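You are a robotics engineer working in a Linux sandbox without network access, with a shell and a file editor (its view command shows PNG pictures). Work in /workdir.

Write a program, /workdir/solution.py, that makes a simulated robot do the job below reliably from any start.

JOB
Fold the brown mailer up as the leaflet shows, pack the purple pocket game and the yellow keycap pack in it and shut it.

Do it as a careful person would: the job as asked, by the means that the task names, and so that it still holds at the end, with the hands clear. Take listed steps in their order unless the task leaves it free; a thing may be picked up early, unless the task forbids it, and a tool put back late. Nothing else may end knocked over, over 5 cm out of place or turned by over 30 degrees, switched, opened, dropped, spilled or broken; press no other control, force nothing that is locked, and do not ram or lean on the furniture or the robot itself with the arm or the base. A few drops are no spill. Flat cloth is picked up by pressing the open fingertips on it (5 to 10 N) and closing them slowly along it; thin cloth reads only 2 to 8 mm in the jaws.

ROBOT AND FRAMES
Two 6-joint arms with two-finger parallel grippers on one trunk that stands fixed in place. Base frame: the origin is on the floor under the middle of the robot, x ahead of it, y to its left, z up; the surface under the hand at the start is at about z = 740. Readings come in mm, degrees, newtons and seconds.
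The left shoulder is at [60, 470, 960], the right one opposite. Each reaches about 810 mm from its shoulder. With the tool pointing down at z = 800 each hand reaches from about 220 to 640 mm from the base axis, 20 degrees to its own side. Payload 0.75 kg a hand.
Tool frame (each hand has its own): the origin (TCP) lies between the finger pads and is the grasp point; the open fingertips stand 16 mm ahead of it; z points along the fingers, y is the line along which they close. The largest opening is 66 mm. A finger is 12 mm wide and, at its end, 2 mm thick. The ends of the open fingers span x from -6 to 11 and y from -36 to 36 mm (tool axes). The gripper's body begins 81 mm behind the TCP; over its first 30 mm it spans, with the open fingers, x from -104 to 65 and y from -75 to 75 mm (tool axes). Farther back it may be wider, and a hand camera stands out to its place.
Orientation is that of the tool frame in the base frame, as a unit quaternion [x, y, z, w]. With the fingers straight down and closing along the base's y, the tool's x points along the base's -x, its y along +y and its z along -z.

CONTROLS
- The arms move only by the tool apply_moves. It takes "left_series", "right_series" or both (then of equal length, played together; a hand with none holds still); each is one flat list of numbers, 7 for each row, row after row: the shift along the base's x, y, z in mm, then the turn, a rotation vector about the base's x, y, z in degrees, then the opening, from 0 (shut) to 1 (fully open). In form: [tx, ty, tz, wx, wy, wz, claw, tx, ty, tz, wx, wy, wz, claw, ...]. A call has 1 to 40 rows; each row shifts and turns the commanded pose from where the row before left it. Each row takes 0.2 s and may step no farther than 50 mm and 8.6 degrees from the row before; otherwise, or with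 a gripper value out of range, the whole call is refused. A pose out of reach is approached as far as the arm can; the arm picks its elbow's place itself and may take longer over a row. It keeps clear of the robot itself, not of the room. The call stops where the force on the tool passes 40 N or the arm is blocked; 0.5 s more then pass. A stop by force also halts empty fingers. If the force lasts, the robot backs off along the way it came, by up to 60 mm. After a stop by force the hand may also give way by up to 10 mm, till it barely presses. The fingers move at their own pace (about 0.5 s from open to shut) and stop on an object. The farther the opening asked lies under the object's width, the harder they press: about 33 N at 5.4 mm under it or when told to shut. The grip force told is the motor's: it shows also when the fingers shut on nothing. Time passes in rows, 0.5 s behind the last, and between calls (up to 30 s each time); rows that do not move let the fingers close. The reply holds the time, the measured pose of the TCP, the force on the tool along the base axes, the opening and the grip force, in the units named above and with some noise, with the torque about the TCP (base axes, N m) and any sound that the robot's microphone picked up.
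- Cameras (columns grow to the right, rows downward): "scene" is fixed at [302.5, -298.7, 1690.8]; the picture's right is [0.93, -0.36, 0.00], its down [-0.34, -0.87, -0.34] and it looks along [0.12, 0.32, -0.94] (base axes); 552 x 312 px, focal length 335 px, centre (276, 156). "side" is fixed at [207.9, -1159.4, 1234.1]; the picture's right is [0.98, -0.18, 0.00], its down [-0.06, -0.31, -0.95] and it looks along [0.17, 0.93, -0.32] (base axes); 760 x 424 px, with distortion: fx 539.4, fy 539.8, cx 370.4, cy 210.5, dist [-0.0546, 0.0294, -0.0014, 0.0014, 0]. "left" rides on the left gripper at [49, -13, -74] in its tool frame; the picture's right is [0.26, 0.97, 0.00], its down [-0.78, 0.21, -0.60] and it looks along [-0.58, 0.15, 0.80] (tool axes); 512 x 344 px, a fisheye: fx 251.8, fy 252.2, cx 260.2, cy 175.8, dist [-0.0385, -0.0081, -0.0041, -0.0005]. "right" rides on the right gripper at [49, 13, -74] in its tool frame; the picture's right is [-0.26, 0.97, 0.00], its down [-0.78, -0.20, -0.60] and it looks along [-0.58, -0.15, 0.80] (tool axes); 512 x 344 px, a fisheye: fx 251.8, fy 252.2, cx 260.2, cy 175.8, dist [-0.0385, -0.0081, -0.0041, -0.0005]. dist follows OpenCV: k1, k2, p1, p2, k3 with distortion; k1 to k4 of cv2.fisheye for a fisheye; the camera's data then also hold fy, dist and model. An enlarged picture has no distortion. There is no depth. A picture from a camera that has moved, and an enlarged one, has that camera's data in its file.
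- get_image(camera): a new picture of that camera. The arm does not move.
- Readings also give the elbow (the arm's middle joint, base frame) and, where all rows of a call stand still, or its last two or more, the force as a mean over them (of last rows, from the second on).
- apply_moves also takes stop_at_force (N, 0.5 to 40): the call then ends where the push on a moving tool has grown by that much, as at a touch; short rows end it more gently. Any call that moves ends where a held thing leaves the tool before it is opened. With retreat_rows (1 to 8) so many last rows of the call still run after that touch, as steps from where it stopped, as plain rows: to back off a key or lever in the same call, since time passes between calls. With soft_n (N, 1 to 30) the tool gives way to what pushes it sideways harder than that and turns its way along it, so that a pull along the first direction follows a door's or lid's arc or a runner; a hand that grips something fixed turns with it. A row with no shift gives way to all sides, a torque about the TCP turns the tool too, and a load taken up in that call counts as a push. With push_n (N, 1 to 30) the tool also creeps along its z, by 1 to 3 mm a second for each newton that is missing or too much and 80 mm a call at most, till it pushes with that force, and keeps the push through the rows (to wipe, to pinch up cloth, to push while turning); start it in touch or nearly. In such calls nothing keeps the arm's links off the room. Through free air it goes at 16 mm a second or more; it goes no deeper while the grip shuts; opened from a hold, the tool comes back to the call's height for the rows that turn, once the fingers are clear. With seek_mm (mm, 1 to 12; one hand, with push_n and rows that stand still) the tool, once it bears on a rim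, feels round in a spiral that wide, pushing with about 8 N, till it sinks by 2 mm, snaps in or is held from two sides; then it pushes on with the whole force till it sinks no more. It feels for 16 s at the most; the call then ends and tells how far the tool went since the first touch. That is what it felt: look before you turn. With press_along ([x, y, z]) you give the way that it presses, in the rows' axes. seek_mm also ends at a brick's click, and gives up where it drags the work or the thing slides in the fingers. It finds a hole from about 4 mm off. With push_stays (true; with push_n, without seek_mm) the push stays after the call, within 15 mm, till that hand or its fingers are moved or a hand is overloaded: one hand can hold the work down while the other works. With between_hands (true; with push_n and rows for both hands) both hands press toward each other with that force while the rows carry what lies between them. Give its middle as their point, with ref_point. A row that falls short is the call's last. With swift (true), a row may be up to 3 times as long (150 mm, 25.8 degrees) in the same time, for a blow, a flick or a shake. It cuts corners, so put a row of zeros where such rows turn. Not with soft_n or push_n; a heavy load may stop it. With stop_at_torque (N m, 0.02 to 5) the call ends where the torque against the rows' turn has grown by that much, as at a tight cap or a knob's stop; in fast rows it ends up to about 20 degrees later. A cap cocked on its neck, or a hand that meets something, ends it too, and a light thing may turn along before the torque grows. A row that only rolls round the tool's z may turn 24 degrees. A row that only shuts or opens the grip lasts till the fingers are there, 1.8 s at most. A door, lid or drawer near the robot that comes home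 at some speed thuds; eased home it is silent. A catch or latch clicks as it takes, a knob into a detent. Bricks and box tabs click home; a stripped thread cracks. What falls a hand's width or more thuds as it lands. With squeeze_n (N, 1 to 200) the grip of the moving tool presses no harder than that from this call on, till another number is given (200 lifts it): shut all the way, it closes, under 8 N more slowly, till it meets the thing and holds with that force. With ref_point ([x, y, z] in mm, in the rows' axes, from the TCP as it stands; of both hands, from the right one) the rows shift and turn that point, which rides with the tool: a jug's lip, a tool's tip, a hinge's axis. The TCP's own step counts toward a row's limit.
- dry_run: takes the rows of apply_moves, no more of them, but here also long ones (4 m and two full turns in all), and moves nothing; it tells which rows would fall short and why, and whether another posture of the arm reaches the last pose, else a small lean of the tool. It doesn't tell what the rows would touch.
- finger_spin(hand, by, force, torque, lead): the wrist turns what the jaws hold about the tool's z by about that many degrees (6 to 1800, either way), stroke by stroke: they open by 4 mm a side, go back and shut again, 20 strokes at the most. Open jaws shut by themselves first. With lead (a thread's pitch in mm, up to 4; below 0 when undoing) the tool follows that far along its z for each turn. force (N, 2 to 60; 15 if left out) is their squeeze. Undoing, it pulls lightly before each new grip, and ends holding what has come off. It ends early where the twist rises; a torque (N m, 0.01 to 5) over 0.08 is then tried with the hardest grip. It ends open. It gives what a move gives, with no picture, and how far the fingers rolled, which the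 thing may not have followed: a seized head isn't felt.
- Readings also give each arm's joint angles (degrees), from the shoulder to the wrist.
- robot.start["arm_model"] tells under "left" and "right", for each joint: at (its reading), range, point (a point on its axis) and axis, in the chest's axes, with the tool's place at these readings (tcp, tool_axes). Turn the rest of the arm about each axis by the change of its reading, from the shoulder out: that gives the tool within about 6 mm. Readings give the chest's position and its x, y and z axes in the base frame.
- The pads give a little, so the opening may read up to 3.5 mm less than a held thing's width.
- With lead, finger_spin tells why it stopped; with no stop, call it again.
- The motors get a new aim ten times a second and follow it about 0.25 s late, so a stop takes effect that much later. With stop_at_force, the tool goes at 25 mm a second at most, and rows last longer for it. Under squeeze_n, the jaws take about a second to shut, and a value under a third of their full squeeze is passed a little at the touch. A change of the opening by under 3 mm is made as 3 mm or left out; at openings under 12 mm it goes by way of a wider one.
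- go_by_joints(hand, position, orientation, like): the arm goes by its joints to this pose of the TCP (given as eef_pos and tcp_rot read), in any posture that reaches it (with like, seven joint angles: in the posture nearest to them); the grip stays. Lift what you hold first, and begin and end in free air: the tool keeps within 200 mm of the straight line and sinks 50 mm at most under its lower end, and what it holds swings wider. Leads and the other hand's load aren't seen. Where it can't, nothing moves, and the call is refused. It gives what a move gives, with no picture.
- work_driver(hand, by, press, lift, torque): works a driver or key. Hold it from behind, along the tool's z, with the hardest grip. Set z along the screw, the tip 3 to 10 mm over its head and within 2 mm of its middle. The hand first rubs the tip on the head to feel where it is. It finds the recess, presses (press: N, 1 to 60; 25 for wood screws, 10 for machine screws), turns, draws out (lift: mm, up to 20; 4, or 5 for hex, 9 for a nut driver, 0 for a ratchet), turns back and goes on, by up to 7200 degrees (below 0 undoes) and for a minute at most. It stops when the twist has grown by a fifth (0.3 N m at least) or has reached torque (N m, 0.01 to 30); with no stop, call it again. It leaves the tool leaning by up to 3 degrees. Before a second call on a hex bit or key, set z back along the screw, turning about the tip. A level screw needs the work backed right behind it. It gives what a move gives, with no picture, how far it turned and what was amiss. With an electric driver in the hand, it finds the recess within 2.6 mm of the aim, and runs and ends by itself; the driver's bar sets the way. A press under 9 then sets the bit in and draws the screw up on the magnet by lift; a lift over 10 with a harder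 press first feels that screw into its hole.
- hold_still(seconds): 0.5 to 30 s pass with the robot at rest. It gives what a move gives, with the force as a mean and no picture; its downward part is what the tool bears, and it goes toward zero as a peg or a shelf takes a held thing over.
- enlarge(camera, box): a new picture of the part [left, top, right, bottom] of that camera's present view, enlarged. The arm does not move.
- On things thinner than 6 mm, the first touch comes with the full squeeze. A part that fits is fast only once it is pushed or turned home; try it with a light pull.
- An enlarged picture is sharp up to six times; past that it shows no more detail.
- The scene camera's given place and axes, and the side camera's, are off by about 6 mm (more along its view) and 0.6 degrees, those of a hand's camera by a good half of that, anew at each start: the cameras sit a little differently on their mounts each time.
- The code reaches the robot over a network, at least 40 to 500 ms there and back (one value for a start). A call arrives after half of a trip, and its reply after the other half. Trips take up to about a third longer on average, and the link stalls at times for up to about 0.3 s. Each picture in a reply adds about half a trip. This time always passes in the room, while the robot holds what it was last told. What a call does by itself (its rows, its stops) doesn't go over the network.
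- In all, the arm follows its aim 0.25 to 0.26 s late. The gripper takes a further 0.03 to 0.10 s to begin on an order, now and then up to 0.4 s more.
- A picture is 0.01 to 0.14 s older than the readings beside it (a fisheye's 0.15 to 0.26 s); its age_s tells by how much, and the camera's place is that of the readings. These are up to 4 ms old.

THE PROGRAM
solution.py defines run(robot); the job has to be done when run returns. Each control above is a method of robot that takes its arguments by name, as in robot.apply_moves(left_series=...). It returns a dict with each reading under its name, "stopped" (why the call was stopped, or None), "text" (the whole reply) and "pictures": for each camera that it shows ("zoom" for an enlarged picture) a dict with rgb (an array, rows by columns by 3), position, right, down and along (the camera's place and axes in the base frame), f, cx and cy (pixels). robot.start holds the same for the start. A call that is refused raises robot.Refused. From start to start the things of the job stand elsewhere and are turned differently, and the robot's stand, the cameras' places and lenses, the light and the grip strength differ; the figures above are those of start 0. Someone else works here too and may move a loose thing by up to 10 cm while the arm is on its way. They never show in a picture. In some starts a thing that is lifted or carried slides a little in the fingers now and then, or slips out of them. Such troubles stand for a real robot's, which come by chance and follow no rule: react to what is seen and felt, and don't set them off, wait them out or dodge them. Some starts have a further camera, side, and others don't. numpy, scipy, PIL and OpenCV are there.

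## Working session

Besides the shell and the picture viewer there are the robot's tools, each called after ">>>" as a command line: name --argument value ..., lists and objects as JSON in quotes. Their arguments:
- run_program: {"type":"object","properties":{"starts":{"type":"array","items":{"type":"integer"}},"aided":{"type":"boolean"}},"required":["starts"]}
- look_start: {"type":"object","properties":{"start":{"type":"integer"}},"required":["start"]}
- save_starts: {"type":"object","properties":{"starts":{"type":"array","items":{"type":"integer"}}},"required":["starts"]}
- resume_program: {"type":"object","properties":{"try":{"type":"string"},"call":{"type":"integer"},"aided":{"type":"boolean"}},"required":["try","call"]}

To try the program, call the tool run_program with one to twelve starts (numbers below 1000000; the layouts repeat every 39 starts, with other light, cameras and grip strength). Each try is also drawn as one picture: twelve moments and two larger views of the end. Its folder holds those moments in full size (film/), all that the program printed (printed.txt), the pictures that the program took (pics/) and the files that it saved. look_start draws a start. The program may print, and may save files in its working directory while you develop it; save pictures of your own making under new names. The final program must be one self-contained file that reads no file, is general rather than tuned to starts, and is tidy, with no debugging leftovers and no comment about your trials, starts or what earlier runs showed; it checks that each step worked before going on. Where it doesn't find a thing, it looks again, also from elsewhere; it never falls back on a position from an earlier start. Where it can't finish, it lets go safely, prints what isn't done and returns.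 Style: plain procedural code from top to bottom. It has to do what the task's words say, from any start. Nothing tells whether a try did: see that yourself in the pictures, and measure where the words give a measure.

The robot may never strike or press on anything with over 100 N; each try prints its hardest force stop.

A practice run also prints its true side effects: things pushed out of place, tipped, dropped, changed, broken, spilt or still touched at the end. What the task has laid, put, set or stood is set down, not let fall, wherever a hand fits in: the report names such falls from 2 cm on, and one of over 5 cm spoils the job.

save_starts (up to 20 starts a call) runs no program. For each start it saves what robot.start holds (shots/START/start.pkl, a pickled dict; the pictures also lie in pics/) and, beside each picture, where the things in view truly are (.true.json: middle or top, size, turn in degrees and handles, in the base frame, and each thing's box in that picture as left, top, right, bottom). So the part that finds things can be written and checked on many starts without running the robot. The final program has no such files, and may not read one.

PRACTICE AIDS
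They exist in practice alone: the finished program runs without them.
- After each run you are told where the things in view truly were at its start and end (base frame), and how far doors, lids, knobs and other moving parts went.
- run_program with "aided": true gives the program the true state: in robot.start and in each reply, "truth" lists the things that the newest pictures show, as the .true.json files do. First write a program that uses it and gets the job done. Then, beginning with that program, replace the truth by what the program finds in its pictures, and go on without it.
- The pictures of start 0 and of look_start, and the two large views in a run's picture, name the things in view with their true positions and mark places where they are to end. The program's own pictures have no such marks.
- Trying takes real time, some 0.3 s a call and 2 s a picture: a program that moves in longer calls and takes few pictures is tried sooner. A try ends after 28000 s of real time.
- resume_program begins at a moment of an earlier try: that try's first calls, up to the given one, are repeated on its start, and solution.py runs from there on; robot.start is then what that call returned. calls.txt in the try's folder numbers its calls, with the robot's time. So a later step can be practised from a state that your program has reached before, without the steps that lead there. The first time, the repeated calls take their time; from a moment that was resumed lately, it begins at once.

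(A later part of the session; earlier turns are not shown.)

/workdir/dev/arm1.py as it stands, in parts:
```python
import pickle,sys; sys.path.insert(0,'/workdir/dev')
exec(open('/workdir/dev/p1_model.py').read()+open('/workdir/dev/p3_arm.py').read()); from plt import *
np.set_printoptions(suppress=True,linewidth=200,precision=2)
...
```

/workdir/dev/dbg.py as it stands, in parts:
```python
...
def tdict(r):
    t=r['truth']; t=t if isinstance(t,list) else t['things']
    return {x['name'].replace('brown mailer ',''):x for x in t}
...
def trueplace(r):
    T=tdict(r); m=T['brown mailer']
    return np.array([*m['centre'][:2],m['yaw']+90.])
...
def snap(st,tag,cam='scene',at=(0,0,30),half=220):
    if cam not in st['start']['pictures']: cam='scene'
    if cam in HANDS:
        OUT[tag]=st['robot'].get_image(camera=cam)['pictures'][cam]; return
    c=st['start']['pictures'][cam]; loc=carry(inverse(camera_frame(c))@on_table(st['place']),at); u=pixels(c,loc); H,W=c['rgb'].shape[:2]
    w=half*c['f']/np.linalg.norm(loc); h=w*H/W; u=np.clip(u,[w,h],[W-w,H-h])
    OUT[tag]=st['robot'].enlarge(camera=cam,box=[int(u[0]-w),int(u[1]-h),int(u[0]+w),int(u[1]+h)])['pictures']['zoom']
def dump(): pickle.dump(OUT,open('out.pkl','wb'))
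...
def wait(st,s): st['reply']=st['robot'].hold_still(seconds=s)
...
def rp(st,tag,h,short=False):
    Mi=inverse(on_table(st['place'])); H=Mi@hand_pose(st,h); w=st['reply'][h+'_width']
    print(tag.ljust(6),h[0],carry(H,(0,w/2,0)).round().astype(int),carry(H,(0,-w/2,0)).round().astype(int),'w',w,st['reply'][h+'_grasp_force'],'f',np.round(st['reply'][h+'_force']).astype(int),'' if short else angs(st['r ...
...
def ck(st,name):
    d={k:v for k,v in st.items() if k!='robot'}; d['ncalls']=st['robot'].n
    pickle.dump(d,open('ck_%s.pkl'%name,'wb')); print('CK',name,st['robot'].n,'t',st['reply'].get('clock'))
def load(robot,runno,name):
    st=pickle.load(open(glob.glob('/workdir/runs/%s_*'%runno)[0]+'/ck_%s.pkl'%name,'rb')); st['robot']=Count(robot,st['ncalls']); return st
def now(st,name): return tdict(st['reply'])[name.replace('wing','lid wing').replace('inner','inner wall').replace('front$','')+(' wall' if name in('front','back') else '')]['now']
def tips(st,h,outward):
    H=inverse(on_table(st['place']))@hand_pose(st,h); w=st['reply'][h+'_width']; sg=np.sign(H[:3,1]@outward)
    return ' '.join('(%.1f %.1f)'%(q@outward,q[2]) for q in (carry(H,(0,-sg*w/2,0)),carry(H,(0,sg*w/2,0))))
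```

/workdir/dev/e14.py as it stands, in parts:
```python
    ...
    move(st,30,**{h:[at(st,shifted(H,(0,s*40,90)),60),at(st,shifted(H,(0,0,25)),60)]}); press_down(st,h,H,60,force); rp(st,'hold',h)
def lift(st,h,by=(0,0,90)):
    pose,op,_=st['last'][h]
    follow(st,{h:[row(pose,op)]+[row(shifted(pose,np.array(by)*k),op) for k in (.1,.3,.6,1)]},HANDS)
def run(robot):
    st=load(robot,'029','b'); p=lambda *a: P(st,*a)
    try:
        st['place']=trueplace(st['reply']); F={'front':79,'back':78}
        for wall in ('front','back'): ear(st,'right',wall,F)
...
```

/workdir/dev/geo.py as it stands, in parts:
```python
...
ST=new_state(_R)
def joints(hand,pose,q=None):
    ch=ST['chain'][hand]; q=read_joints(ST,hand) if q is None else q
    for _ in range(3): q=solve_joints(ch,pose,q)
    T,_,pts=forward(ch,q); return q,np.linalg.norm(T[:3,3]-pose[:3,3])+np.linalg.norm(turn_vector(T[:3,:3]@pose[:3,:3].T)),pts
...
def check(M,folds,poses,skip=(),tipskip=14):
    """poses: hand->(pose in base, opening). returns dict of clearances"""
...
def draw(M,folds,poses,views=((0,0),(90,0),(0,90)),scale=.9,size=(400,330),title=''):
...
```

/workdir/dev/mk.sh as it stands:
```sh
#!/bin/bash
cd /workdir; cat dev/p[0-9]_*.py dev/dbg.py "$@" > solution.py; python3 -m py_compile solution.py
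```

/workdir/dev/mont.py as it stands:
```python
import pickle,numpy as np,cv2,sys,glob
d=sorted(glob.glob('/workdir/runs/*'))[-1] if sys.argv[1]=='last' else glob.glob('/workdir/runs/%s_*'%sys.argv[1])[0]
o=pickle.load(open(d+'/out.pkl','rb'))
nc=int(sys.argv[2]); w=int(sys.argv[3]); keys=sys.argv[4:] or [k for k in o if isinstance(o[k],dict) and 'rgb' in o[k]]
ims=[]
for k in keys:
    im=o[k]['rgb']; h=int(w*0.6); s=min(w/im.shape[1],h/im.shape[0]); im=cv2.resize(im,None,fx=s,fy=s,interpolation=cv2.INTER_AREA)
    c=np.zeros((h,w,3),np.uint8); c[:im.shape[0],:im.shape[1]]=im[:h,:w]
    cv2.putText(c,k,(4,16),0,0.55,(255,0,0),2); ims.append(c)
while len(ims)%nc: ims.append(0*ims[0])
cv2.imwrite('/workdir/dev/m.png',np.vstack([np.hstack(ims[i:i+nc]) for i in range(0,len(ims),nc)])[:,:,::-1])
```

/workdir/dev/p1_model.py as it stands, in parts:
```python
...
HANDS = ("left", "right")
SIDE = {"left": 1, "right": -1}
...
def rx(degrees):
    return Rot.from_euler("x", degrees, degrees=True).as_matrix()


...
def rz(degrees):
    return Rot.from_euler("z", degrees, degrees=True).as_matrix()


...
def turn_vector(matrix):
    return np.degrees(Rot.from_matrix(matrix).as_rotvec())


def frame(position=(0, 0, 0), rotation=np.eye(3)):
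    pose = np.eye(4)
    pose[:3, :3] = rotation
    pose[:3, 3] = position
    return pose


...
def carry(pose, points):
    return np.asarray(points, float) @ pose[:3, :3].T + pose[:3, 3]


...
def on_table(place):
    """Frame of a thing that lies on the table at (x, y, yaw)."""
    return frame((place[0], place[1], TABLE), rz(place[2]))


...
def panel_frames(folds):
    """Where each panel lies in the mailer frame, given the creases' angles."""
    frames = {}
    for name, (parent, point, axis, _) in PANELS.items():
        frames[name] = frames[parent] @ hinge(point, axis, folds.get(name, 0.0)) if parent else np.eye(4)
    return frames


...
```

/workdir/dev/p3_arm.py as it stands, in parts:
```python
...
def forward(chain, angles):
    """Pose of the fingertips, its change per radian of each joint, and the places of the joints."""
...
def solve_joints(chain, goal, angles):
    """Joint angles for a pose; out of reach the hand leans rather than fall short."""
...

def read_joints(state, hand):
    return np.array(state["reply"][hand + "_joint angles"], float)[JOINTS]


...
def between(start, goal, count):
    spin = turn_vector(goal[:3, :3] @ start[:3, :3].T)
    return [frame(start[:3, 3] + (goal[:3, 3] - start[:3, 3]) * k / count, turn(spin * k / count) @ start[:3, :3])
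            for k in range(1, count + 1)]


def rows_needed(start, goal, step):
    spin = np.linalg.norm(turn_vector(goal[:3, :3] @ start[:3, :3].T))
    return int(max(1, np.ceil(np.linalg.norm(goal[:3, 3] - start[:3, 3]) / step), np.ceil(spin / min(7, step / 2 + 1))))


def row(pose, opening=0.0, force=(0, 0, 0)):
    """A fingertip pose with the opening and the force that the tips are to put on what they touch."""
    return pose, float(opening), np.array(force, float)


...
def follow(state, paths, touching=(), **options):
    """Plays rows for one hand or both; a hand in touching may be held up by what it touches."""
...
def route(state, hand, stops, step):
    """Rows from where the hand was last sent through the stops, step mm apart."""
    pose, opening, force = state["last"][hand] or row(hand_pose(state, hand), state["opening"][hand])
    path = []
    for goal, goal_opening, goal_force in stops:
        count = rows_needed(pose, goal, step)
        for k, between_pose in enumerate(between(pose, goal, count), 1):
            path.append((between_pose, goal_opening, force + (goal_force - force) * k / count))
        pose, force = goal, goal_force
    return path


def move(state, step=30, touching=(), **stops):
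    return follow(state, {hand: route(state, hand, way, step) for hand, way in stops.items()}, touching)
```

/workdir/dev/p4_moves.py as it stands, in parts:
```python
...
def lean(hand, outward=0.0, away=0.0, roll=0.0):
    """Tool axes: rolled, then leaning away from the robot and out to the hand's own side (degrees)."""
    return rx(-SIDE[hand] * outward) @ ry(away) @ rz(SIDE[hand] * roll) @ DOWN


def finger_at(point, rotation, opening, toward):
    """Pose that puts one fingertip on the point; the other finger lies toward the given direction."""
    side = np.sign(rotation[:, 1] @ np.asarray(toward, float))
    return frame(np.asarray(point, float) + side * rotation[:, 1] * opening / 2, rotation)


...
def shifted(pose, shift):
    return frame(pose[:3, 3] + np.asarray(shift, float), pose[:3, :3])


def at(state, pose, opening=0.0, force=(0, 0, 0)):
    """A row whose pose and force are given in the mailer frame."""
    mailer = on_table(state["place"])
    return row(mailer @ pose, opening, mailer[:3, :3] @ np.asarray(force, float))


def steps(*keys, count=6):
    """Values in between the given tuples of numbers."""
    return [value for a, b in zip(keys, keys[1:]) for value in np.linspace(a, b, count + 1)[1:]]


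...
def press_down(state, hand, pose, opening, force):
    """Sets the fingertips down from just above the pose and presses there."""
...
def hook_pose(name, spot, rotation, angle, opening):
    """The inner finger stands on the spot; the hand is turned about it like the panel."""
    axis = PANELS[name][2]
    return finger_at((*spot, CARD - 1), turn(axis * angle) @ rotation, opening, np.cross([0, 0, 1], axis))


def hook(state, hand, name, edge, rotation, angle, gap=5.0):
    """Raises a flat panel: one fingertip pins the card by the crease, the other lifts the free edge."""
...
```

>>> resume_program --try "029_start20" --call 50 --aided true

```text
start 20: the program ran to its end; ended at 218 s after 29 calls; force stops 0; side effects: mailer right side is still touched; picture: runs/031_start20/film.png
truly, at the start (base frame, mm): brown mailer middle [316.0, -14.0, 741.0], turned -88.0 degrees; purple pocket game middle [437.0, 232.0, 748.0], turned 35.0 degrees; brown mailer inside top [320.0, -14.0, 743.0], turned -88.0 degrees; yellow keycap pack middle [402.0, -379.0, 748.0], turned -41.0 degrees; brown mailer left outer wall middle [313.0, 98.0, 741.0], turned to -0.0 degrees (shut 90.0, open 0.0); brown mailer left wall top middle [312.0, 130.0, 741.0], turned to 0.0 degrees (shut 90.0, open 0.0); brown mailer left inner wall middle [311.0, 161.0, 741.0], turned to 0.0 degrees (shut 90.0, open 0.0); brown mailer left back ear middle [392.0, 91.0, 741.0], turned to 0.0 degrees (shut 90.0, open 0.0); brown mailer right inner wall middle [321.0, -189.0, 741.0], turned to 0.0 degrees (shut 90.0, open 0.0); brown mailer left front ear middle [233.0, 86.0, 741.0], turned to -0.0 degrees (shut 90.0, open 0.0); brown mailer right wall top middle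 [320.0, -158.0, 741.0], turned to 0.0 degrees (shut 90.0, open 0.0); brown mailer right back ear middle [399.0, -115.0, 741.0], turned to 0.0 degrees (shut 90.0, open 0.0); brown mailer back wall middle [397.0, -12.0, 741.0], turned to -0.0 degrees (shut 90.0, open 0.0); brown mailer left lid wing middle [474.0, 83.0, 741.0], turned to 0.0 degrees (shut 90.0, open 0.0); brown mailer right outer wall middle [319.0, -126.0, 741.0], turned to -0.0 degrees (shut 90.0, open 0.0); brown mailer right lid wing middle [480.0, -102.0, 741.0], turned to 0.0 degrees (shut 90.0, open 0.0)
truly, at the end (base frame, mm): brown mailer middle [381.0, -3.0, 742.0], turned -85.0 degrees; purple pocket game middle [428.0, 228.0, 748.0], turned 35.0 degrees; brown mailer inside top [385.0, -2.0, 743.0], turned -85.0 degrees; yellow keycap pack middle [402.0, -379.0, 748.0], turned -41.0 degrees; brown mailer right wall top middle [395.0, -146.0, 741.0], turned to 2.0 degrees (shut 90.0, open 0.0); brown mailer right inner wall middle [398.0, -177.0, 742.0], turned to -0.0 degrees (shut 90.0, open 0.0); brown mailer right outer wall middle [392.0, -114.0, 741.0], turned to -0.2 degrees (shut 90.0, open 0.0); brown mailer right back ear middle [430.0, -84.0, 775.0], turned to 76.2 degrees (shut 90.0, open 0.0); brown mailer right front ear middle [350.0, -91.0, 774.0], turned to 76.0 degrees (shut 90.0, open 0.0); brown mailer left inner wall middle [365.0, 172.0, 742.0], turned to 0.6 degrees (shut 90.0, open 0.0); brown mailer left wall top middle [368.0, 141.0, 742.0], turned to 1.1 degrees (shut 90.0, open 0.0); brown mailer left lid wing middle [460.0, 98.0, 844.0], turned to 1.1 degrees (shut 90.0, open 0.0); brown mailer left outer wall middle [371.0, 109.0, 742.0], turned to 0.0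 degrees (shut 90.0, open 0.0); brown mailer left back ear middle [414.0, 85.0, 775.0], turned to 78.4 degrees (shut 90.0, open 0.0); brown mailer right lid wing middle [477.0, -87.0, 844.0], turned to 4.5 degrees (shut 90.0, open 0.0); brown mailer left front ear middle [334.0, 78.0, 774.0], turned to 76.7 degrees (shut 90.0, open 0.0)
truly, parts that move: brown mailer left outer wall turns from 90 (shut) to 0 (open) degrees: -0 at the start, -0.1 to -0 on the way, 0 at the end; brown mailer left wall top turns from 90 (shut) to 0 (open) degrees: 0 at the start, 0 to 1.2 on the way, 1.1 at the end; brown mailer left inner wall turns from 90 (shut) to 0 (open) degrees: 0 at the start, 0 to 0.6 on the way, 0.6 at the end; brown mailer left back ear turns from 90 (shut) to 0 (open) degrees: 0 at the start, -1 to 135.8 on the way, 78.4 at the end; brown mailer right inner wall turns from 90 (shut) to 0 (open) degrees: 0 at the start, 0 to 0 on the way, -0 at the end; brown mailer left front ear turns from 90 (shut) to 0 (open) degrees: -0 at the start, -1.3 to 132.8 on the way, 76.7 at the end; brown mailer right wall top turns from 90 (shut) to 0 (open) degrees: 0 at the start, 0 to 2 on the way, 2 at the end; brown mailer right back ear turns from 90 (shut) to 0 (open) degrees: 0 at the start, -1 to 132.3 on the way, 76.2 at the end
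70     r [-22 -99  24] [-22 -99  24] w 0.0 18.2 f [ 1 -2 -1] [16] [381  -2 742] 6.0 t0 F:80 lfe:-1 lbe:-1 lt:1 rfe:63 rbe:-1 rw:4 
top    r [-27 -58  23] [-27 -58  23] w 0.0 18.4 f [-3 -4  0] [16] [381  -2 742] 6.0 t0 F:71 B:77 lfe:-1 lbe:-1 lt:1 rfe:132 rbe:-1 
[-26. -54.  25.]
free   r [ -27 -173   83] [ -27 -173   83] w 0.0 17.9 f [ 2  0 -2] [16] [381  -2 742] 6.0 t0 lfe:-1 lbe:-1 lt:1 lw:1 rfe:76 rbe:-1 rw:4 
70     r [  22 -100   24] [  22 -100   24] w 0.0 18.1 f [ 0  0 -1] [16] [381  -2 742] 6.0 t0 B:77 lfe:-1 lbe:-1 lt:1 rfe:76 rbe:67 rw:4 
top    r [ 26 -52  25] [ 26 -52  25] w 0.0 18.0 f [-2 -2  0] [16] [381  -2 742] 6.0 t0 F:71 B:71 lfe:-1 lbe:-1 lt:1 rfe:76 rbe:131 rw:4 
[ 29. -53.  26.]
free   r [  25 -176   79] [  25 -176   79] w 0.0 18.0 f [ 0  1 -2] [16] [381  -2 742] 6.0 t0 lfe:-1 lbe:-1 lt:1 lw:1 rfe:76 rbe:76 rw:4 
hold   r [  31 -134    2] [ -29 -133    2] w 59.5 0.1 f [ 5  5 22] [16] [381  -2 742] 6.0 t0 lfe:-1 lbe:-1 lt:1 lw:1 rfe:76 rbe:76 rt:2 rw:4 
CK a 65 t 182.6
70     l [-22  97  25] [-22  97  25] w 0.0 18.0 f [-1  2 -1] [16] [381  -2 742] 6.0 t0 F:82 lfe:67 lbe:-1 lt:1 lw:1 rfe:76 rbe:76 rt:2 rw:4 
top    l [-22  57  25] [-22  57  25] w 0.0 17.7 f [0 3 1] [16] [381  -2 742] 6.0 t1 F:72 B:72 lfe:132 lbe:-1 lt:1 lw:1 rfe:76 rbe:76 rt:2 
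[-26.  54.  25.]
free   l [-22 172  83] [-22 172  83] w 0.0 18.6 f [3 0 0] [16] [381  -2 742] 6.0 t0 B:72 lfe:76 lbe:-1 lt:1 lw:1 rfe:76 rbe:76 rt:2 rw:4 
70     l [ 23 100  26] [ 23 100  26] w 0.0 17.9 f [ 0  2 -1] [16] [381  -2 742] 6.0 t0 B:78 lfe:76 lbe:69 lt:1 lw:1 rfe:76 rbe:76 rt:2 rw:4 
top    l [29 53 25] [29 53 25] w 0.0 18.4 f [-1  2  0] [16] [381  -2 742] 5.0 t0 F:72 B:70 L:0 lfe:76 lbe:135 lt:1 lw:1 rfe:76 rbe:76 rt:2 
[29. 53. 26.]
free   l [ 26 177  80] [ 26 177  80] w 0.0 18.2 f [0 0 0] [16] [381  -3 742] 5.0 t0 B:70 lfe:76 lbe:78 lt:1 lw:1 rfe:76 rbe:76 rt:2 rw:4 
CK b 79 t 218.2
```

```bash
cd /workdir; python3 dev/mont.py last 2 700
```

```text
(no output)
```

View /workdir/dev/m.png

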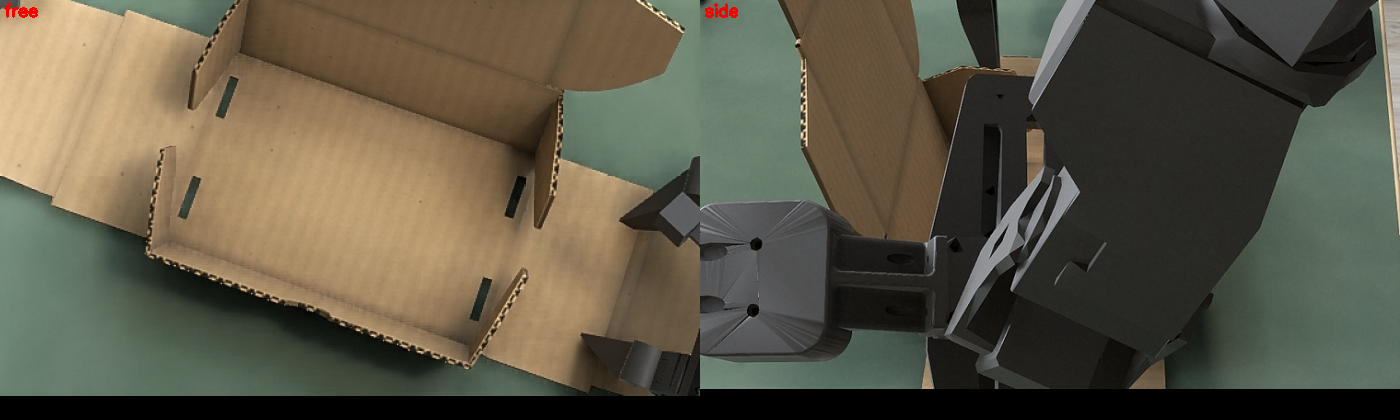

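```bash
cd /workdir; cat > dev/side.py <<'E'
SIDE_LEAN = -25


def side_folds(hand, outer, roll):
    return {hand + " outer": outer, hand + " top": roll / 2, hand + " inner": roll / 2}


def side_pose(hand, upper, opening, tilt):
    """The upper, later inner, fingertip stands at (v, z) of the hand's own side."""
    s = SIDE[hand]
    rotation = lean(hand, tilt, SIDE_LEAN)
    return finger_at((3, s * upper[0], upper[1]), rotation, opening, rx(-s * tilt) @ (0, s, 0)), opening


def roll_pose(hand, roll, along, height):
    """One fingertip backs the outer wall at that height, the other bears on the inner wall."""
    s = SIDE[hand]
    upper = carry(panel_frames(side_folds(hand, 90, roll))[hand + " inner"], (0, s * (147.1 + along), 0))[1:] * (s, 1)
    span = upper - (84.7, height)
    return side_pose(hand, upper, np.linalg.norm(span), np.degrees(np.arctan2(span[1], -span[0])))


def raise_keys():
    return [(198, 7, 0, 46), (194, 19, 0, 48), (186, 30, 0, 52), (160, 28, 0, 56), (136, 26, 0, 58),
            (122, 30, 0, 60), (108, 42, 0, 63), (96, 48, 0, 66), (83, 49, 0, 68)]


def floor_hold(hand):
    return frame((12, SIDE[hand] * 88, 3.5), lean(hand, -2.5, SIDE_LEAN))
E
cat > dev/t.py <<'E'
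exec(open('/workdir/dev/geo.py').read()); exec(open('/workdir/dev/side.py').read())
h='left';o='right';s=1
M=on_table((385,0,0)); F={'front':74,'back':76}
for k in ('left','right'): F[k+' front ear']=F[k+' back ear']=76
H=M@floor_hold(o); skip=[h+x for x in(' outer',' top',' inner')]
L=[]
for a in (0,29): L.append(('hook',hook_pose(h+' inner',(0,141.7),lean(h,0,-25),a,62),62,{h+' inner':a}))
for v,z,op,t in raise_keys()[::2]: L.append(('r%d'%v,*side_pose(h,(v,z),op,t),side_folds(h,np.degrees(np.arctan2(z,v-83)),20)))
for k in ((40,30,49),(65,32,46),(90,33,42),(115,33,38),(135,33,35),(160,32,31),(180,30,28.6)): L.append(('k%d'%k[0],*roll_pose(h,*k),{**side_folds(h,90,k[0]),h+' front ear':90,h+' back ear':90}))
ims=[]
for tag,pose,op,f in L:
    c=check(M,{**F,**f},{h:(M@pose,op),o:(H,60)},skip=skip)
    print(tag,round(op),'tilt',round(np.degrees(np.arcsin(-pose[2,1]*-1))),'hands',c['hands'],'ik',c['l ik'],c['l q'],'tab',c['l table'],'beam',c['l beam'],c['l near'][:2])
    if tag in('r198','r136','k40','k90','k135','k180'): ims.append(draw(M,{**F,**f},{h:(M@pose,op),o:(H,60)},views=((0,0),),title=tag,scale=.9,size=(460,330)))
print({k:v for k,v in c.items() if k[0]=='r'})
cv2.imwrite('/workdir/dev/m.png',np.vstack([np.hstack(ims[:3]),np.hstack(ims[3:])]))
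E
python3 dev/t.py | sed 's/np.float64//g'
```

```text
hook 62 tilt 0 hands 108 ik 0.0 [52, 32, 114, -48, 27, 94] tab 12 beam 103 [(23, 'left front ear', 'f-1'), (32, 'front', 'rail')]
hook 62 tilt 29 hands 61 ik 0.0 [59, 43, 92, -41, 64, 78] tab 7 beam 103 [(0, 'left front ear', 'f-1'), (2, 'front', 'f-1')]
r198 0 tilt -46 hands 214 ik 0.0 [29, 33, 136, 147, 42, -105] tab 8 beam 91 [(106, 'left front ear', 'f-1'), (109, 'left back ear', 'f-1')]
r186 0 tilt -52 hands 203 ik 0.0 [29, 32, 136, 144, 46, -100] tab 20 beam 93 [(96, 'left front ear', 'f-1'), (100, 'left back ear', 'f-1')]
r136 0 tilt -58 hands 157 ik 0.0 [35, 37, 131, 150, 51, -98] tab 5 beam 90 [(47, 'left front ear', 'f-1'), (54, 'left back ear', 'f-1')]
r108 0 tilt -63 hands 126 ik 0.0 [38, 37, 129, 152, 53, -95] tab 12 beam 90 [(21, 'left front ear', 'f-1'), (31, 'left back ear', 'f-1')]
r83 0 tilt -68 hands 100 ik 0.0 [41, 40, 126, 155, 57, -93] tab 10 beam 90 [(3, 'left front ear', 'f+1'), (14, 'left back ear', 'f+1')]
k40 46 tilt -61 hands 70 ik 0.0 [44, 33, 125, 155, 43, -93] tab 42 beam 97 [(13, 'left front ear', 'f+1'), (22, 'left back ear', 'f+1')]
k65 47 tilt -45 hands 61 ik 0.0 [48, 28, 119, -20, -19, 81] tab 47 beam 108 [(11, 'left front ear', 'f+1'), (21, 'left back ear', 'f+1')]
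k90 45 tilt -30 hands 53 ik 0.0 [52, 29, 112, -71, 3, 129] tab 47 beam 108 [(10, 'left front ear', 'f+1'), (18, 'left back ear', 'f+1')]
k115 40 tilt -17 hands 44 ik 0.0 [56, 32, 104, -35, 20, 90] tab 45 beam 108 [(7, 'left front ear', 'f+1'), (14, 'left back ear', 'f+1')]
k135 32 tilt -7 hands 30 ik 0.0 [58, 35, 96, -33, 33, 85] tab 44 beam 107 [(6, 'left front ear', 'f+1'), (12, 'left back ear', 'f+1')]
k160 21 tilt 2 hands 12 ik 0.0 [60, 39, 90, -33, 44, 82] tab 40 beam 106 [(4, 'left front ear', 'f+1'), (10, 'left back ear', 'f+1')]
k180 10 tilt 0 hands 19 ik 0.0 [59, 38, 93, -34, 40, 83] tab 38 beam 106 [(4, 'left front ear', 'f+1'), (10, 'left back ear', 'f+1')]
{'r ik': (0.0), 'r q': [58, 42, 92, -36, 40, 84], 'r table': 12, 'r beam': 115, 'r near': [(3, 'front', 'cam'), (7, 'right front ear', 'cam'), (9, 'flap', 'house')]}
```

View /workdir/dev/m.png

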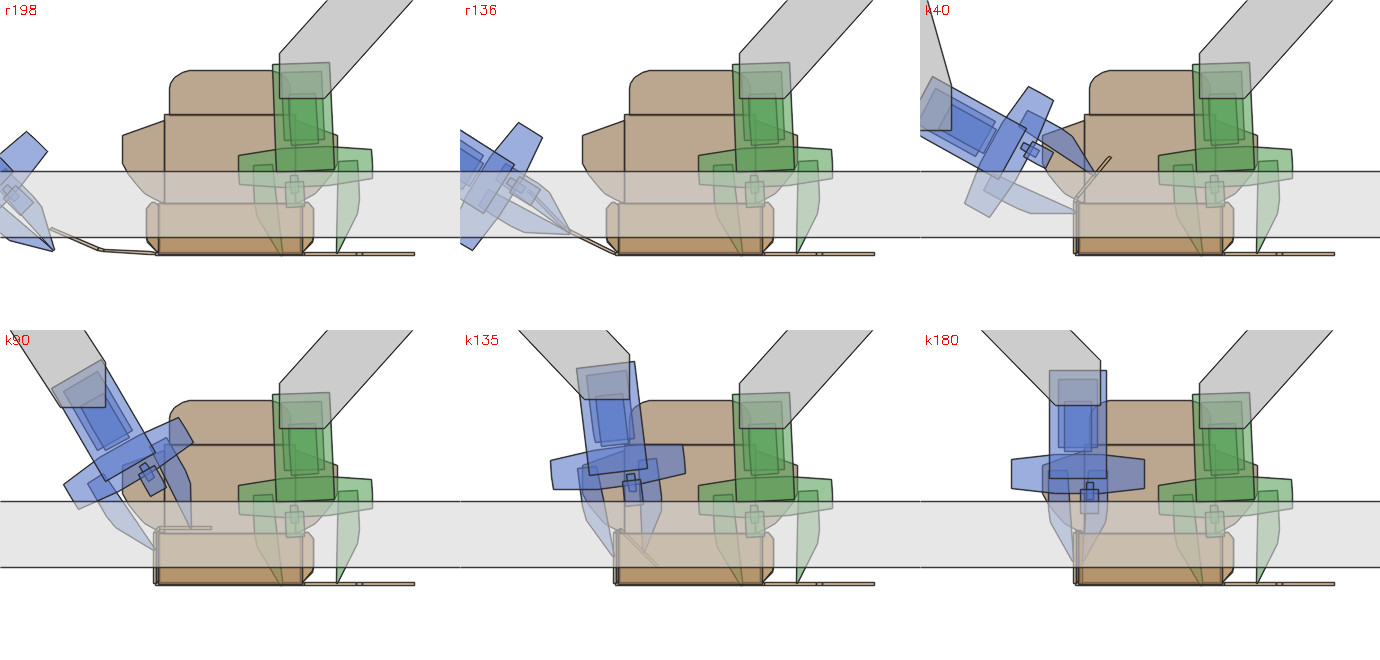

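```bash
cd /workdir; cat > dev/t.py <<'E'
exec(open('/workdir/dev/geo.py').read()); exec(open('/workdir/dev/side.py').read())
h='left';o='right';s=1
for X in (385,340):
 M=on_table((X,0,0))
 for L,roll,yaw in ((0,180,0),(-10,180,0),(10,180,0),(0,180,15),(0,180,-15),(-5,0,0)):
  out=[]; q=None
  for z,v,t in ((30,80,0),(40,70,15),(53,65,30),(62,68,45),(70,75,61),(49,83,68),(26,136,58),(7,198,46)):
    P=M@frame((0,v,z),rz(yaw)@lean(h,t,L,roll))
    if q is None: q=np.array([55,40,90,0,60,-125 if roll else 55.])
    q,err,_=joints(h,P,q); out.append('%s%s'%(q[3:].round().astype(int).tolist(),'!%d'%err if err>1 else ''))
  print(X,L,roll,yaw,*out)
print(ST['chain']['left']['range'])
E
python3 dev/t.py | sed 's/np.float64//g'
```

```text
385 0 180 0 [0, 60, -130] [15, 44, -143] [41, 34, -169] [47, 34, -171]!14 [52, 35, -171]!30 [54, 36, -171]!39 [46, 33, -171]!35 [37, 31, -171]!29
385 -10 180 0 [-11, 50, -120] [3, 33, -131] [39, 20, -165] [50, 19, -171]!13 [55, 21, -171]!29 [57, 21, -171]!39 [49, 19, -171]!34 [40, 17, -171]!28
385 10 180 0 [8, 71, -136] [21, 57, -149] [41, 49, -170] [46, 49, -171]!14 [51, 51, -171]!30 [52, 51, -171]!40 [45, 48, -171]!36 [36, 45, -171]!30
385 0 180 15 [0, 60, -115] [10, 40, -124] [37, 24, -151] [59, 20, -171]!9 [62, 20, -171]!26 [63, 20, -171]!36 [56, 20, -171]!32 [48, 21, -171]!25
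385 0 180 -15 [0, 60, -145] [17, 50, -160] [32, 46, -171]!5 [39, 48, -171]!19 [45, 52, -171]!34 [48, 54, -171]!43 [39, 47, -171]!40 [29, 40, -171]!34
385 -5 0 0 [-5, 55, 55] [10, 38, 42] [40, 27, 12] [84, 30, -33] [110, 46, -60] [116, 56, -70] [108, 49, -69] [95, 40, -64]
340 0 180 0 [0, 55, -126] [15, 40, -140] [44, 29, -170] [50, 29, -171]!14 [54, 29, -171]!31 [55, 29, -171]!41 [48, 27, -171]!36 [40, 25, -171]!30
340 -10 180 0 [-12, 47, -114] [0, 29, -124] [42, 15, -165] [53, 14, -171]!13 [57, 15, -171]!30 [59, 15, -171]!40 [52, 14, -171]!35 [43, 12, -171]!29
340 10 180 0 [9, 65, -133] [23, 51, -148] [44, 43, -171] [48, 43, -171]!15 [52, 44, -171]!32 [53, 43, -171]!42 [46, 41, -171]!37 [37, 39, -171]!31
340 0 180 15 [0, 55, -111] [10, 36, -120] [40, 19, -150] [62, 16, -171]!11 [65, 15, -171]!28 [65, 14, -171]!38 [59, 15, -171]!33 [51, 16, -171]!26
340 0 180 -15 [0, 55, -141] [18, 44, -157] [34, 41, -171]!5 [40, 42, -171]!19 [46, 44, -171]!35 [48, 45, -171]!44 [39, 39, -171]!40 [30, 34, -171]!34
340 -5 0 0 [-5, 51, 59] [9, 34, 47] [44, 22, 12] [96, 27, -42] [119, 46, -68] [124, 58, -77] [117, 50, -77] [106, 40, -74]
[[-175.  175.]
 [-104.   70.]
 [   2.  178.]
 [-175.  175.]
 [-105.  126.]
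 [-175.  175.]]
```

```bash
cd /workdir; python3 - <<'E'
s=open('dev/p3_arm.py').read()
s=s.replace('''def read_joints(state, hand):''','''def posture(chain, goal):
    """The joint angles for a pose, with the wrist bent the usual way."""
    guess = np.array([45.0, 40, 100, 0, 55, 0])
    for _ in range(3):
        points = forward(chain, guess)[2]
        wrist = np.linalg.norm(forward(chain, guess)[0][:3, 3] - points[4])
        miss = goal[:3, 3] - wrist * goal[:3, 2] - points[4]
        axes = forward(chain, guess)[1][3:, :3].T
        guess[:3] += np.clip(np.degrees(np.linalg.lstsq(np.cross(axes, points[4] - points[:3]).T, miss, rcond=0.02)[0]), -25, 25)
    tries = [np.r_[guess[:3], forearm, bend, roll] for forearm in range(-60, 151, 30) for bend in (30, 70)
             for roll in range(-160, 161, 40)]
    return solve_joints(chain, goal, max(tries, key=lambda q: (forward(chain, q)[0][:3, :3] * goal[:3, :3]).sum()))


def read_joints(state, hand):''')
s=s.replace('''        count = rows_needed(pose, goal, step)
        for k, between_pose in enumerate(between(pose, goal, count), 1):
            path.append((between_pose, goal_opening, force + (goal_force - force) * k / count))
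''','''        poses = between(pose, goal, rows_needed(pose, goal, step))
        if np.linalg.norm(turn_vector(goal[:3, :3] @ pose[:3, :3].T)) > 50:
            poses = by_joints(state["chain"][hand], pose, goal, step)
        for k, between_pose in enumerate(poses, 1):
            path.append((between_pose, goal_opening, force + (goal_force - force) * k / len(poses)))
''')
s=s.replace('''def row(pose,''','''def by_joints(chain, start, goal, step):
    """A straight way for the fingertips on which the wrist turns within its range."""
    first, last = posture(chain, start), posture(chain, goal)
    count = int(max(np.abs(last - first).max() / 7, np.linalg.norm(goal[:3, 3] - start[:3, 3]) / step)) + 1
    return [frame(start[:3, 3] + (goal[:3, 3] - start[:3, 3]) * part, forward(chain, first + (last - first) * part)[0][:3, :3])
            for part in np.arange(1, count) / count] + [goal]


def row(pose,''')
open('dev/p3_arm.py','w').write(s)
s=open('dev/side.py').read()
s=s.replace("SIDE_LEAN = -25\n\n\n","").replace("lean(hand, tilt, SIDE_LEAN)","lean(hand, tilt, np.interp(tilt, (0, 15, 30), (-25, -16, -8)))")
s=s.replace("frame((12, SIDE[hand] * 88, 3.5), lean(hand, -2.5, SIDE_LEAN))","frame((-4, SIDE[hand] * 88, 3.5), lean(hand, -2.5, -3, 180))")
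open('dev/side.py','w').write(s)
E
cat > dev/t.py <<'E'
exec(open('/workdir/dev/geo.py').read()); exec(open('/workdir/dev/side.py').read())
import time
def joints(hand,pose,q=None):
    ch=ST['chain'][hand]; q=posture(ch,pose); T,_,pts=forward(ch,q); return q,np.linalg.norm(T[:3,3]-pose[:3,3])+np.linalg.norm(turn_vector(T[:3,:3]@pose[:3,:3].T)),pts
h='left';o='right';s=1
M=on_table((385,0,0)); F={'front':74,'back':76}
for k in ('left','right'): F[k+' front ear']=F[k+' back ear']=76
H=M@floor_hold(o); skip=[h+x for x in(' outer',' top',' inner')]
L=[]
for a in (0,29): L.append(('hook',hook_pose(h+' inner',(0,141.7),lean(h,0,-3,180),a,62),62,{h+' inner':a}))
for v,z,op,t in raise_keys()[::2]: L.append(('r%d'%v,*side_pose(h,(v,z),op,t),side_folds(h,np.degrees(np.arctan2(z,v-83)),20)))
for k in ((40,30,49),(65,32,46),(90,33,42),(115,33,38),(135,33,35),(160,32,31),(180,30,28.6)): L.append(('k%d'%k[0],*roll_pose(h,*k),{**side_folds(h,90,k[0]),h+' front ear':90,h+' back ear':90}))
for tag,pose,op,f in L:
    c=check(M,{**F,**f},{h:(M@pose,op),o:(H,60)},skip=skip+[h+' front ear',h+' back ear'][:2*(tag[0]=='k')])
    print(tag,round(op),'hands',c['hands'],'ik',c['l ik'],c['l q'],'tab',c['l table'],'beam',c['l beam'],c['l near'][:2])
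print({k:v for k,v in c.items() if k[0]=='r'})
t=time.time(); posture(ST['chain'][o],H); print(time.time()-t)
E
python3 dev/t.py | sed 's/np.float64//g'
```

```text
hook 62 hands 108 ik 0.0 [43, 35, 100, -3, 42, -134] tab 16 beam 73 [(23, 'left front ear', 'f+1'), (24, 'left back ear', 'f+1')]
hook 62 hands 60 ik 0.0 [52, 49, 76, -20, 78, -120] tab 11 beam 72 [(0, 'left back ear', 'f+1'), (0, 'left front ear', 'f+1')]
r198 0 hands 222 ik 0.0 [22, 34, 126, 102, 39, -70] tab 11 beam 131 [(109, 'left front ear', 'f-1'), (111, 'left back ear', 'f-1')]
r186 0 hands 205 ik 0.0 [21, 32, 126, 104, 44, -70] tab 28 beam 131 [(99, 'left front ear', 'f-1'), (101, 'left back ear', 'f-1')]
r136 0 hands 160 ik 0.0 [27, 38, 122, 113, 48, -73] tab 12 beam 131 [(51, 'left front ear', 'f-1'), (53, 'left back ear', 'f-1')]
r108 0 hands 128 ik 0.0 [30, 38, 120, 117, 51, -73] tab 18 beam 131 [(26, 'left front ear', 'f-1'), (29, 'left back ear', 'f-1')]
r83 0 hands 102 ik 0.0 [32, 41, 117, 121, 55, -73] tab 15 beam 131 [(9, 'left back ear', 'f+1'), (9, 'left front ear', 'f+1')]
k40 46 hands 72 ik 0.0 [35, 34, 117, 116, 44, -65] tab 48 beam 133 [(43, 'left wing', 'house'), (56, 'back', 'f+1')]
k65 47 hands 62 ik 0.0 [40, 30, 111, 89, 26, -37] tab 50 beam 136 [(26, 'left wing', 'house'), (55, 'back', 'f+1')]
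k90 45 hands 56 ik 0.0 [45, 31, 103, 40, 23, 13] tab 50 beam 137 [(16, 'left wing', 'house'), (31, 'lid', 'house')]
k115 40 hands 46 ik 0.0 [51, 33, 99, -3, 26, 56] tab 48 beam 125 [(18, 'flap', 'house'), (19, 'lid', 'house')]
k135 32 hands 26 ik 0.0 [56, 36, 94, -24, 35, 75] tab 45 beam 113 [(14, 'flap', 'house'), (27, 'lid', 'house')]
k160 21 hands 10 ik 0.0 [60, 39, 90, -33, 44, 82] tab 40 beam 106 [(25, 'flap', 'house'), (27, 'front', 'f-1')]
k180 10 hands 17 ik 0.0 [59, 38, 93, -34, 40, 83] tab 38 beam 106 [(24, 'flap', 'house'), (27, 'front', 'f-1')]
{'r ik': (0.0), 'r q': [52, 45, 80, -5, 55, -126], 'r table': 16, 'r beam': 69, 'r near': [(17, 'right wing', 'cam'), (22, 'lid', 'cam'), (26, 'right back ear', 'f+1')]}
0.015227556228637695
```

```bash
cd /workdir; python3 - <<'E'
s=open('dev/dbg.py').read()
s=s.replace("name.replace('wing','lid wing').replace('inner','inner wall').replace('front$','')+(' wall' if name in('front','back') else '')]['now']","name.replace('wing','lid wing').replace('inner','inner wall')+(' wall' if name in('front','back') else '')]['now']")
s=s.replace("def now(st,name): return tdict(st['reply'])[","def now(st,name):\n  try: return now_(st,name)\n  except KeyError: return '?'\ndef now_(st,name): return tdict(st['reply'])[")
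s+='''def lift(st,h,by=(0,0,90)):
    pose,op,_=st['last'][h]
    follow(st,{h:[row(pose,op)]+[row(shifted(pose,np.array(by)*k),op) for k in (.1,.3,.6,1)]},HANDS)
def sound(st):
    t=st['reply']['text']; return ' '.join(l for l in t.split('\\n') if 'sound' in l.lower() or 'click' in l.lower())
'''
open('dev/dbg.py','w').write(s)
E
cat > dev/e15.py <<'E'
def hold_floor(st,h):
    H=floor_hold(h)
    move(st,30,**{h:[at(st,shifted(H,(0,SIDE[h]*30,120)),60),at(st,shifted(H,(0,0,70)),60)]}); press_down(st,h,H,60,15); rp(st,'hold',h)
def side(st,h):
    s=SIDE[h]; R=lean(h,0,-3,180)
    move(st,30,**{h:[at(st,frame((-10,s*185,100),R),66)]}); st['robot'].get_image(camera='scene')
    hook(st,h,h+' inner',(0,s*201.7),R,29,gap=6); ck(st,h+'a')
    S=lambda v,z,op,t: at(st,*side_pose(h,(v,z),op,t))
    move(st,30,**{h:[at(st,frame((-10,s*200,100),R),0),S(215,70,0,46),S(210,12,0,46)]}); rp(st,'pre',h)
    K=raise_keys()
    follow(st,{h:[S(*k) for k in steps((210,12,0,46),(207,7,0,46),*K[:3],count=3)]},HANDS); rp(st,'edge',h)
    follow(st,{h:[S(*k) for k in steps(*K[2:5],count=5)]},HANDS); rp(st,'under',h)
    follow(st,{h:[S(*k) for k in steps(*K[4:],count=4)]},HANDS); rp(st,'up',h); ck(st,h+'b'); snap(st,'up','scene',(0,s*70,50),150)
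    follow(st,{h:[S(*k) for k in steps(K[-1],(86,58,12,68),(80,72,26,68),(66,89,45,62),count=3)]},HANDS); rp(st,'open',h)
    Q=lambda *k: at(st,*roll_pose(h,*k))
    follow(st,{h:[Q(*k) for k in steps((40,30,49),(65,32,46),(90,33,42),count=5)]},HANDS); rp(st,'90',h)
    follow(st,{h:[Q(*k) for k in steps((90,33,42),(115,33,38),(135,33,35),count=5)]},HANDS); rp(st,'135',h); ck(st,h+'c'); snap(st,'135','scene',(0,s*70,50),150)
    follow(st,{h:[Q(*k) for k in steps((135,33,35),(160,32,31),(176,30,28.6),count=4)]},HANDS); rp(st,'176',h); print(sound(st))
    pose=roll_pose(h,180,30,28.6)[0]
    follow(st,{h:[at(st,pose,6)]*4},HANDS,squeeze_n=15); rp(st,'pinch',h); print(sound(st)); wait(st,4)
    follow(st,{h:[at(st,pose,50)]*4+[at(st,shifted(pose,(0,0,z)),50) for z in (15,40,70,100)]},HANDS,squeeze_n=200); rp(st,'free',h)
    move(st,30,**{h:[at(st,shifted(pose,(-20,s*120,110)),50)]}); snap(st,'free','scene',(0,s*50,30),130); rp(st,'end',h); ck(st,h+'d')
def run(robot):
    st=load(robot,'031','b'); p=lambda *a: P(st,*a)
    try:
        st['place']=trueplace(st['reply'])
        lift(st,'right',(0,-10,90)); hold_floor(st,'right')
        side(st,'left')
    finally: dump()
E
dev/mk.sh dev/side.py dev/e15.py
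```

```text
(no output)
```

>>> resume_program --try "031_start20" --call 79 --aided true

```text
start 20: the program ran to its end; ended at 308 s after 27 calls; force stops 0; side effects: mailer is still touched; picture: runs/032_start20/film.png
truly, at the start (base frame, mm): brown mailer middle [316.0, -14.0, 741.0], turned -88.0 degrees; purple pocket game middle [437.0, 232.0, 748.0], turned 35.0 degrees; brown mailer inside top [320.0, -14.0, 743.0], turned -88.0 degrees; yellow keycap pack middle [402.0, -379.0, 748.0], turned -41.0 degrees; brown mailer left outer wall middle [313.0, 98.0, 741.0], turned to -0.0 degrees (shut 90.0, open 0.0); brown mailer left wall top middle [312.0, 130.0, 741.0], turned to 0.0 degrees (shut 90.0, open 0.0); brown mailer left inner wall middle [311.0, 161.0, 741.0], turned to 0.0 degrees (shut 90.0, open 0.0); brown mailer left back ear middle [392.0, 91.0, 741.0], turned to 0.0 degrees (shut 90.0, open 0.0); brown mailer right inner wall middle [321.0, -189.0, 741.0], turned to 0.0 degrees (shut 90.0, open 0.0); brown mailer left front ear middle [233.0, 86.0, 741.0], turned to -0.0 degrees (shut 90.0, open 0.0); brown mailer right wall top middle [320.0, -158.0, 741.0], turned to 0.0 degrees (shut 90.0, open 0.0); brown mailer right back ear middle [399.0, -115.0, 741.0], turned to 0.0 degrees (shut 90.0, open 0.0); brown mailer back wall middle [397.0, -12.0, 741.0], turned to -0.0 degrees (shut 90.0, open 0.0); brown mailer left lid wing middle [474.0, 83.0, 741.0], turned to 0.0 degrees (shut 90.0, open 0.0); brown mailer right outer wall middle [319.0, -126.0, 741.0], turned to -0.0 degrees (shut 90.0, open 0.0); brown mailer right lid wing middle [480.0, -102.0, 741.0], turned to 0.0 degrees (shut 90.0,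 open 0.0)
truly, at the end (base frame, mm): brown mailer middle [384.0, -8.0, 741.0], turned -86.0 degrees; purple pocket game middle [428.0, 228.0, 748.0], turned 35.0 degrees; brown mailer inside top [388.0, -8.0, 743.0], turned -86.0 degrees; yellow keycap pack middle [402.0, -379.0, 748.0], turned -41.0 degrees; brown mailer right outer wall middle [392.0, -120.0, 742.0], turned to 0.4 degrees (shut 90.0, open 0.0); brown mailer right front ear middle [351.0, -96.0, 774.0], turned to 75.8 degrees (shut 90.0, open 0.0); brown mailer right back ear middle [430.0, -91.0, 774.0], turned to 76.0 degrees (shut 90.0, open 0.0); brown mailer right wall top middle [394.0, -152.0, 742.0], turned to 1.0 degrees (shut 90.0, open 0.0); brown mailer right inner wall middle [396.0, -183.0, 743.0], turned to -0.0 degrees (shut 90.0, open 0.0); brown mailer front wall middle [323.0, -12.0, 768.0], turned to 72.4 degrees (shut 90.0, open 0.0); brown mailer back wall middle [446.0, -4.0, 769.0], turned to 70.9 degrees (shut 90.0, open 0.0); brown mailer right lid wing middle [476.0, -95.0, 845.0], turned to 4.6 degrees (shut 90.0, open 0.0); brown mailer left wall top middle [376.0, 110.0, 790.0], turned to 26.9 degrees (shut 90.0, open 0.0); brown mailer left inner wall middle [378.0, 88.0, 810.0], turned to 64.7 degrees (shut 90.0, open 0.0); brown mailer lid middle [471.0, -2.0, 844.0], turned to 0.4 degrees (shut 90.0, open 0.0); brown mailer left outer wall middle [377.0, 92.0, 764.0], turned to 52.6 degrees (shut 90.0, open 0.0)
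truly, parts that move: brown mailer left outer wall turns from 90 (shut) to 0 (open) degrees: -0 at the start, -0.1 to 95.3 on the way, 52.6 at the end; brown mailer left wall top turns from 90 (shut) to 0 (open) degrees: 0 at the start, -0.3 to 51.8 on the way, 26.9 at the end; brown mailer left inner wall turns from 90 (shut) to 0 (open) degrees: 0 at the start, 0 to 110.5 on the way, 64.7 at the end; brown mailer left back ear turns from 90 (shut) to 0 (open) degrees: 0 at the start, -1 to 135.8 on the way, 78.4 at the end; brown mailer right inner wall turns from 90 (shut) to 0 (open) degrees: 0 at the start, 0 to 0 on the way, -0 at the end; brown mailer left front ear turns from 90 (shut) to 0 (open) degrees: -0 at the start, -1.3 to 132.8 on the way, 76.7 at the end; brown mailer right wall top turns from 90 (shut) to 0 (open) degrees: 0 at the start, 0 to 2 on the way, 1 at the end; brown mailer right back ear turns from 90 (shut) to 0 (open) degrees: 0 at the start, -1 to 132.3 on the way, 76 at the end
hold   r [  -5 -120    3] [ -5 -61   1] w 59.7 0.1 f [-1 -3 11] [16] [381  -3 741] 5.0 t0 F:72 B:70 lbe:78 lt:1 lw:1 rfe:76 rbe:76 rt:1 
hook left inner (143.0 1.2) (208.5 -1.4) (145.8 1.3) (201.4 -1.0) (144.5 1.4) (192.0 27.4) 30.7 rest 12.6 [382.  -4.   5.]
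CK lefta 91 t 263.3
pre    l [  4 209  11] [  4 209  11] w 0.0 18.0 f [ 1  0 -2] [16] [382  -4 741] 5.0 t0 F:73 B:70 lfe:76 lbe:78 li:12 rfe:75 rbe:76 rw:4 
edge   l [  3 189  29] [  3 189  29] w 0.0 18.2 f [-3  5  0] [16] [382  -4 741] 5.0 t0 F:73 B:70 lfe:76 lbe:78 lt:9 li:27 rfe:75 rbe:76 rw:4 
under  l [  5 141  25] [  5 141  25] w 0.0 17.8 f [-2  9  1] [16] [381  -6 741] 5.0 t0 F:73 B:70 lfe:76 lbe:78 lo:22 lt:9 li:25 rfe:75 rbe:76 rw:4 
up     l [ 1 84 47] [ 1 84 47] w 0.0 17.8 f [-1  2 -2] [16] [385 -10 741] 4.0 t0 F:72 B:70 lfe:87 lbe:87 lo:84 lt:1 li:14 lw:1 rfe:75 rbe:76 
CK leftb 95 t 283.0
open   l [ 3 87 48] [ 3 66 88] w 45.0 0.0 f [-1  2  0] [16] [385 -10 741] 4.0 t0 F:72 B:70 lfe:89 lbe:89 lo:90 lt:5 li:19 lw:1 rfe:75 rbe:76 
90     l [ 4 81 46] [ 4 42 69] w 45.0 0.2 f [0 0 2] [16] [385 -10 741] 4.0 t0 F:71 B:70 lfe:106 lbe:106 lo:95 lt:41 li:32 lw:1 rfe:75 rbe:76 
135    l [ 5 78 41] [ 5 46 46] w 31.7 0.9 f [ 2 -4  2] [16] [385 -10 741] 4.0 t0 F:72 B:70 lfe:98 lbe:98 lo:91 lt:51 li:78 lw:1 rfe:75 rbe:76 
CK leftc 99 t 292.4
176    l [ 4 77 42] [ 4 58 43] w 19.8 22.0 f [-2 -1  6] [16] [385  -9 741] 4.0 t0 F:72 B:70 lfe:89 lbe:89 lo:89 lt:39 li:110 lw:1 rfe:75 rbe:76 

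pinch  l [ 4 78 43] [ 4 58 44] w 19.9 14.5 f [ 1 -7  7] [16] [385  -9 741] 4.0 t0 F:72 B:70 lfe:89 lbe:89 lo:89 lt:38 li:110 lw:1 rfe:75 rbe:76 

free   l [  4 104 127] [  4  54 127] w 50.0 0.0 f [ 1 -1 -1] [16] [384  -8 741] 4.0 t0 F:72 B:70 lfe:76 lbe:78 lo:52 lt:26 li:64 lw:1 rfe:75 rbe:76 
end    l [-16 224 137] [-16 174 137] w 50.0 0.2 f [ 1  0 -2] [16] [384  -8 741] 4.0 t0 F:72 B:70 lo:52 lt:26 li:64 lw:1 rfe:75 rbe:76 rw:4 
CK leftd 106 t 307.6
```

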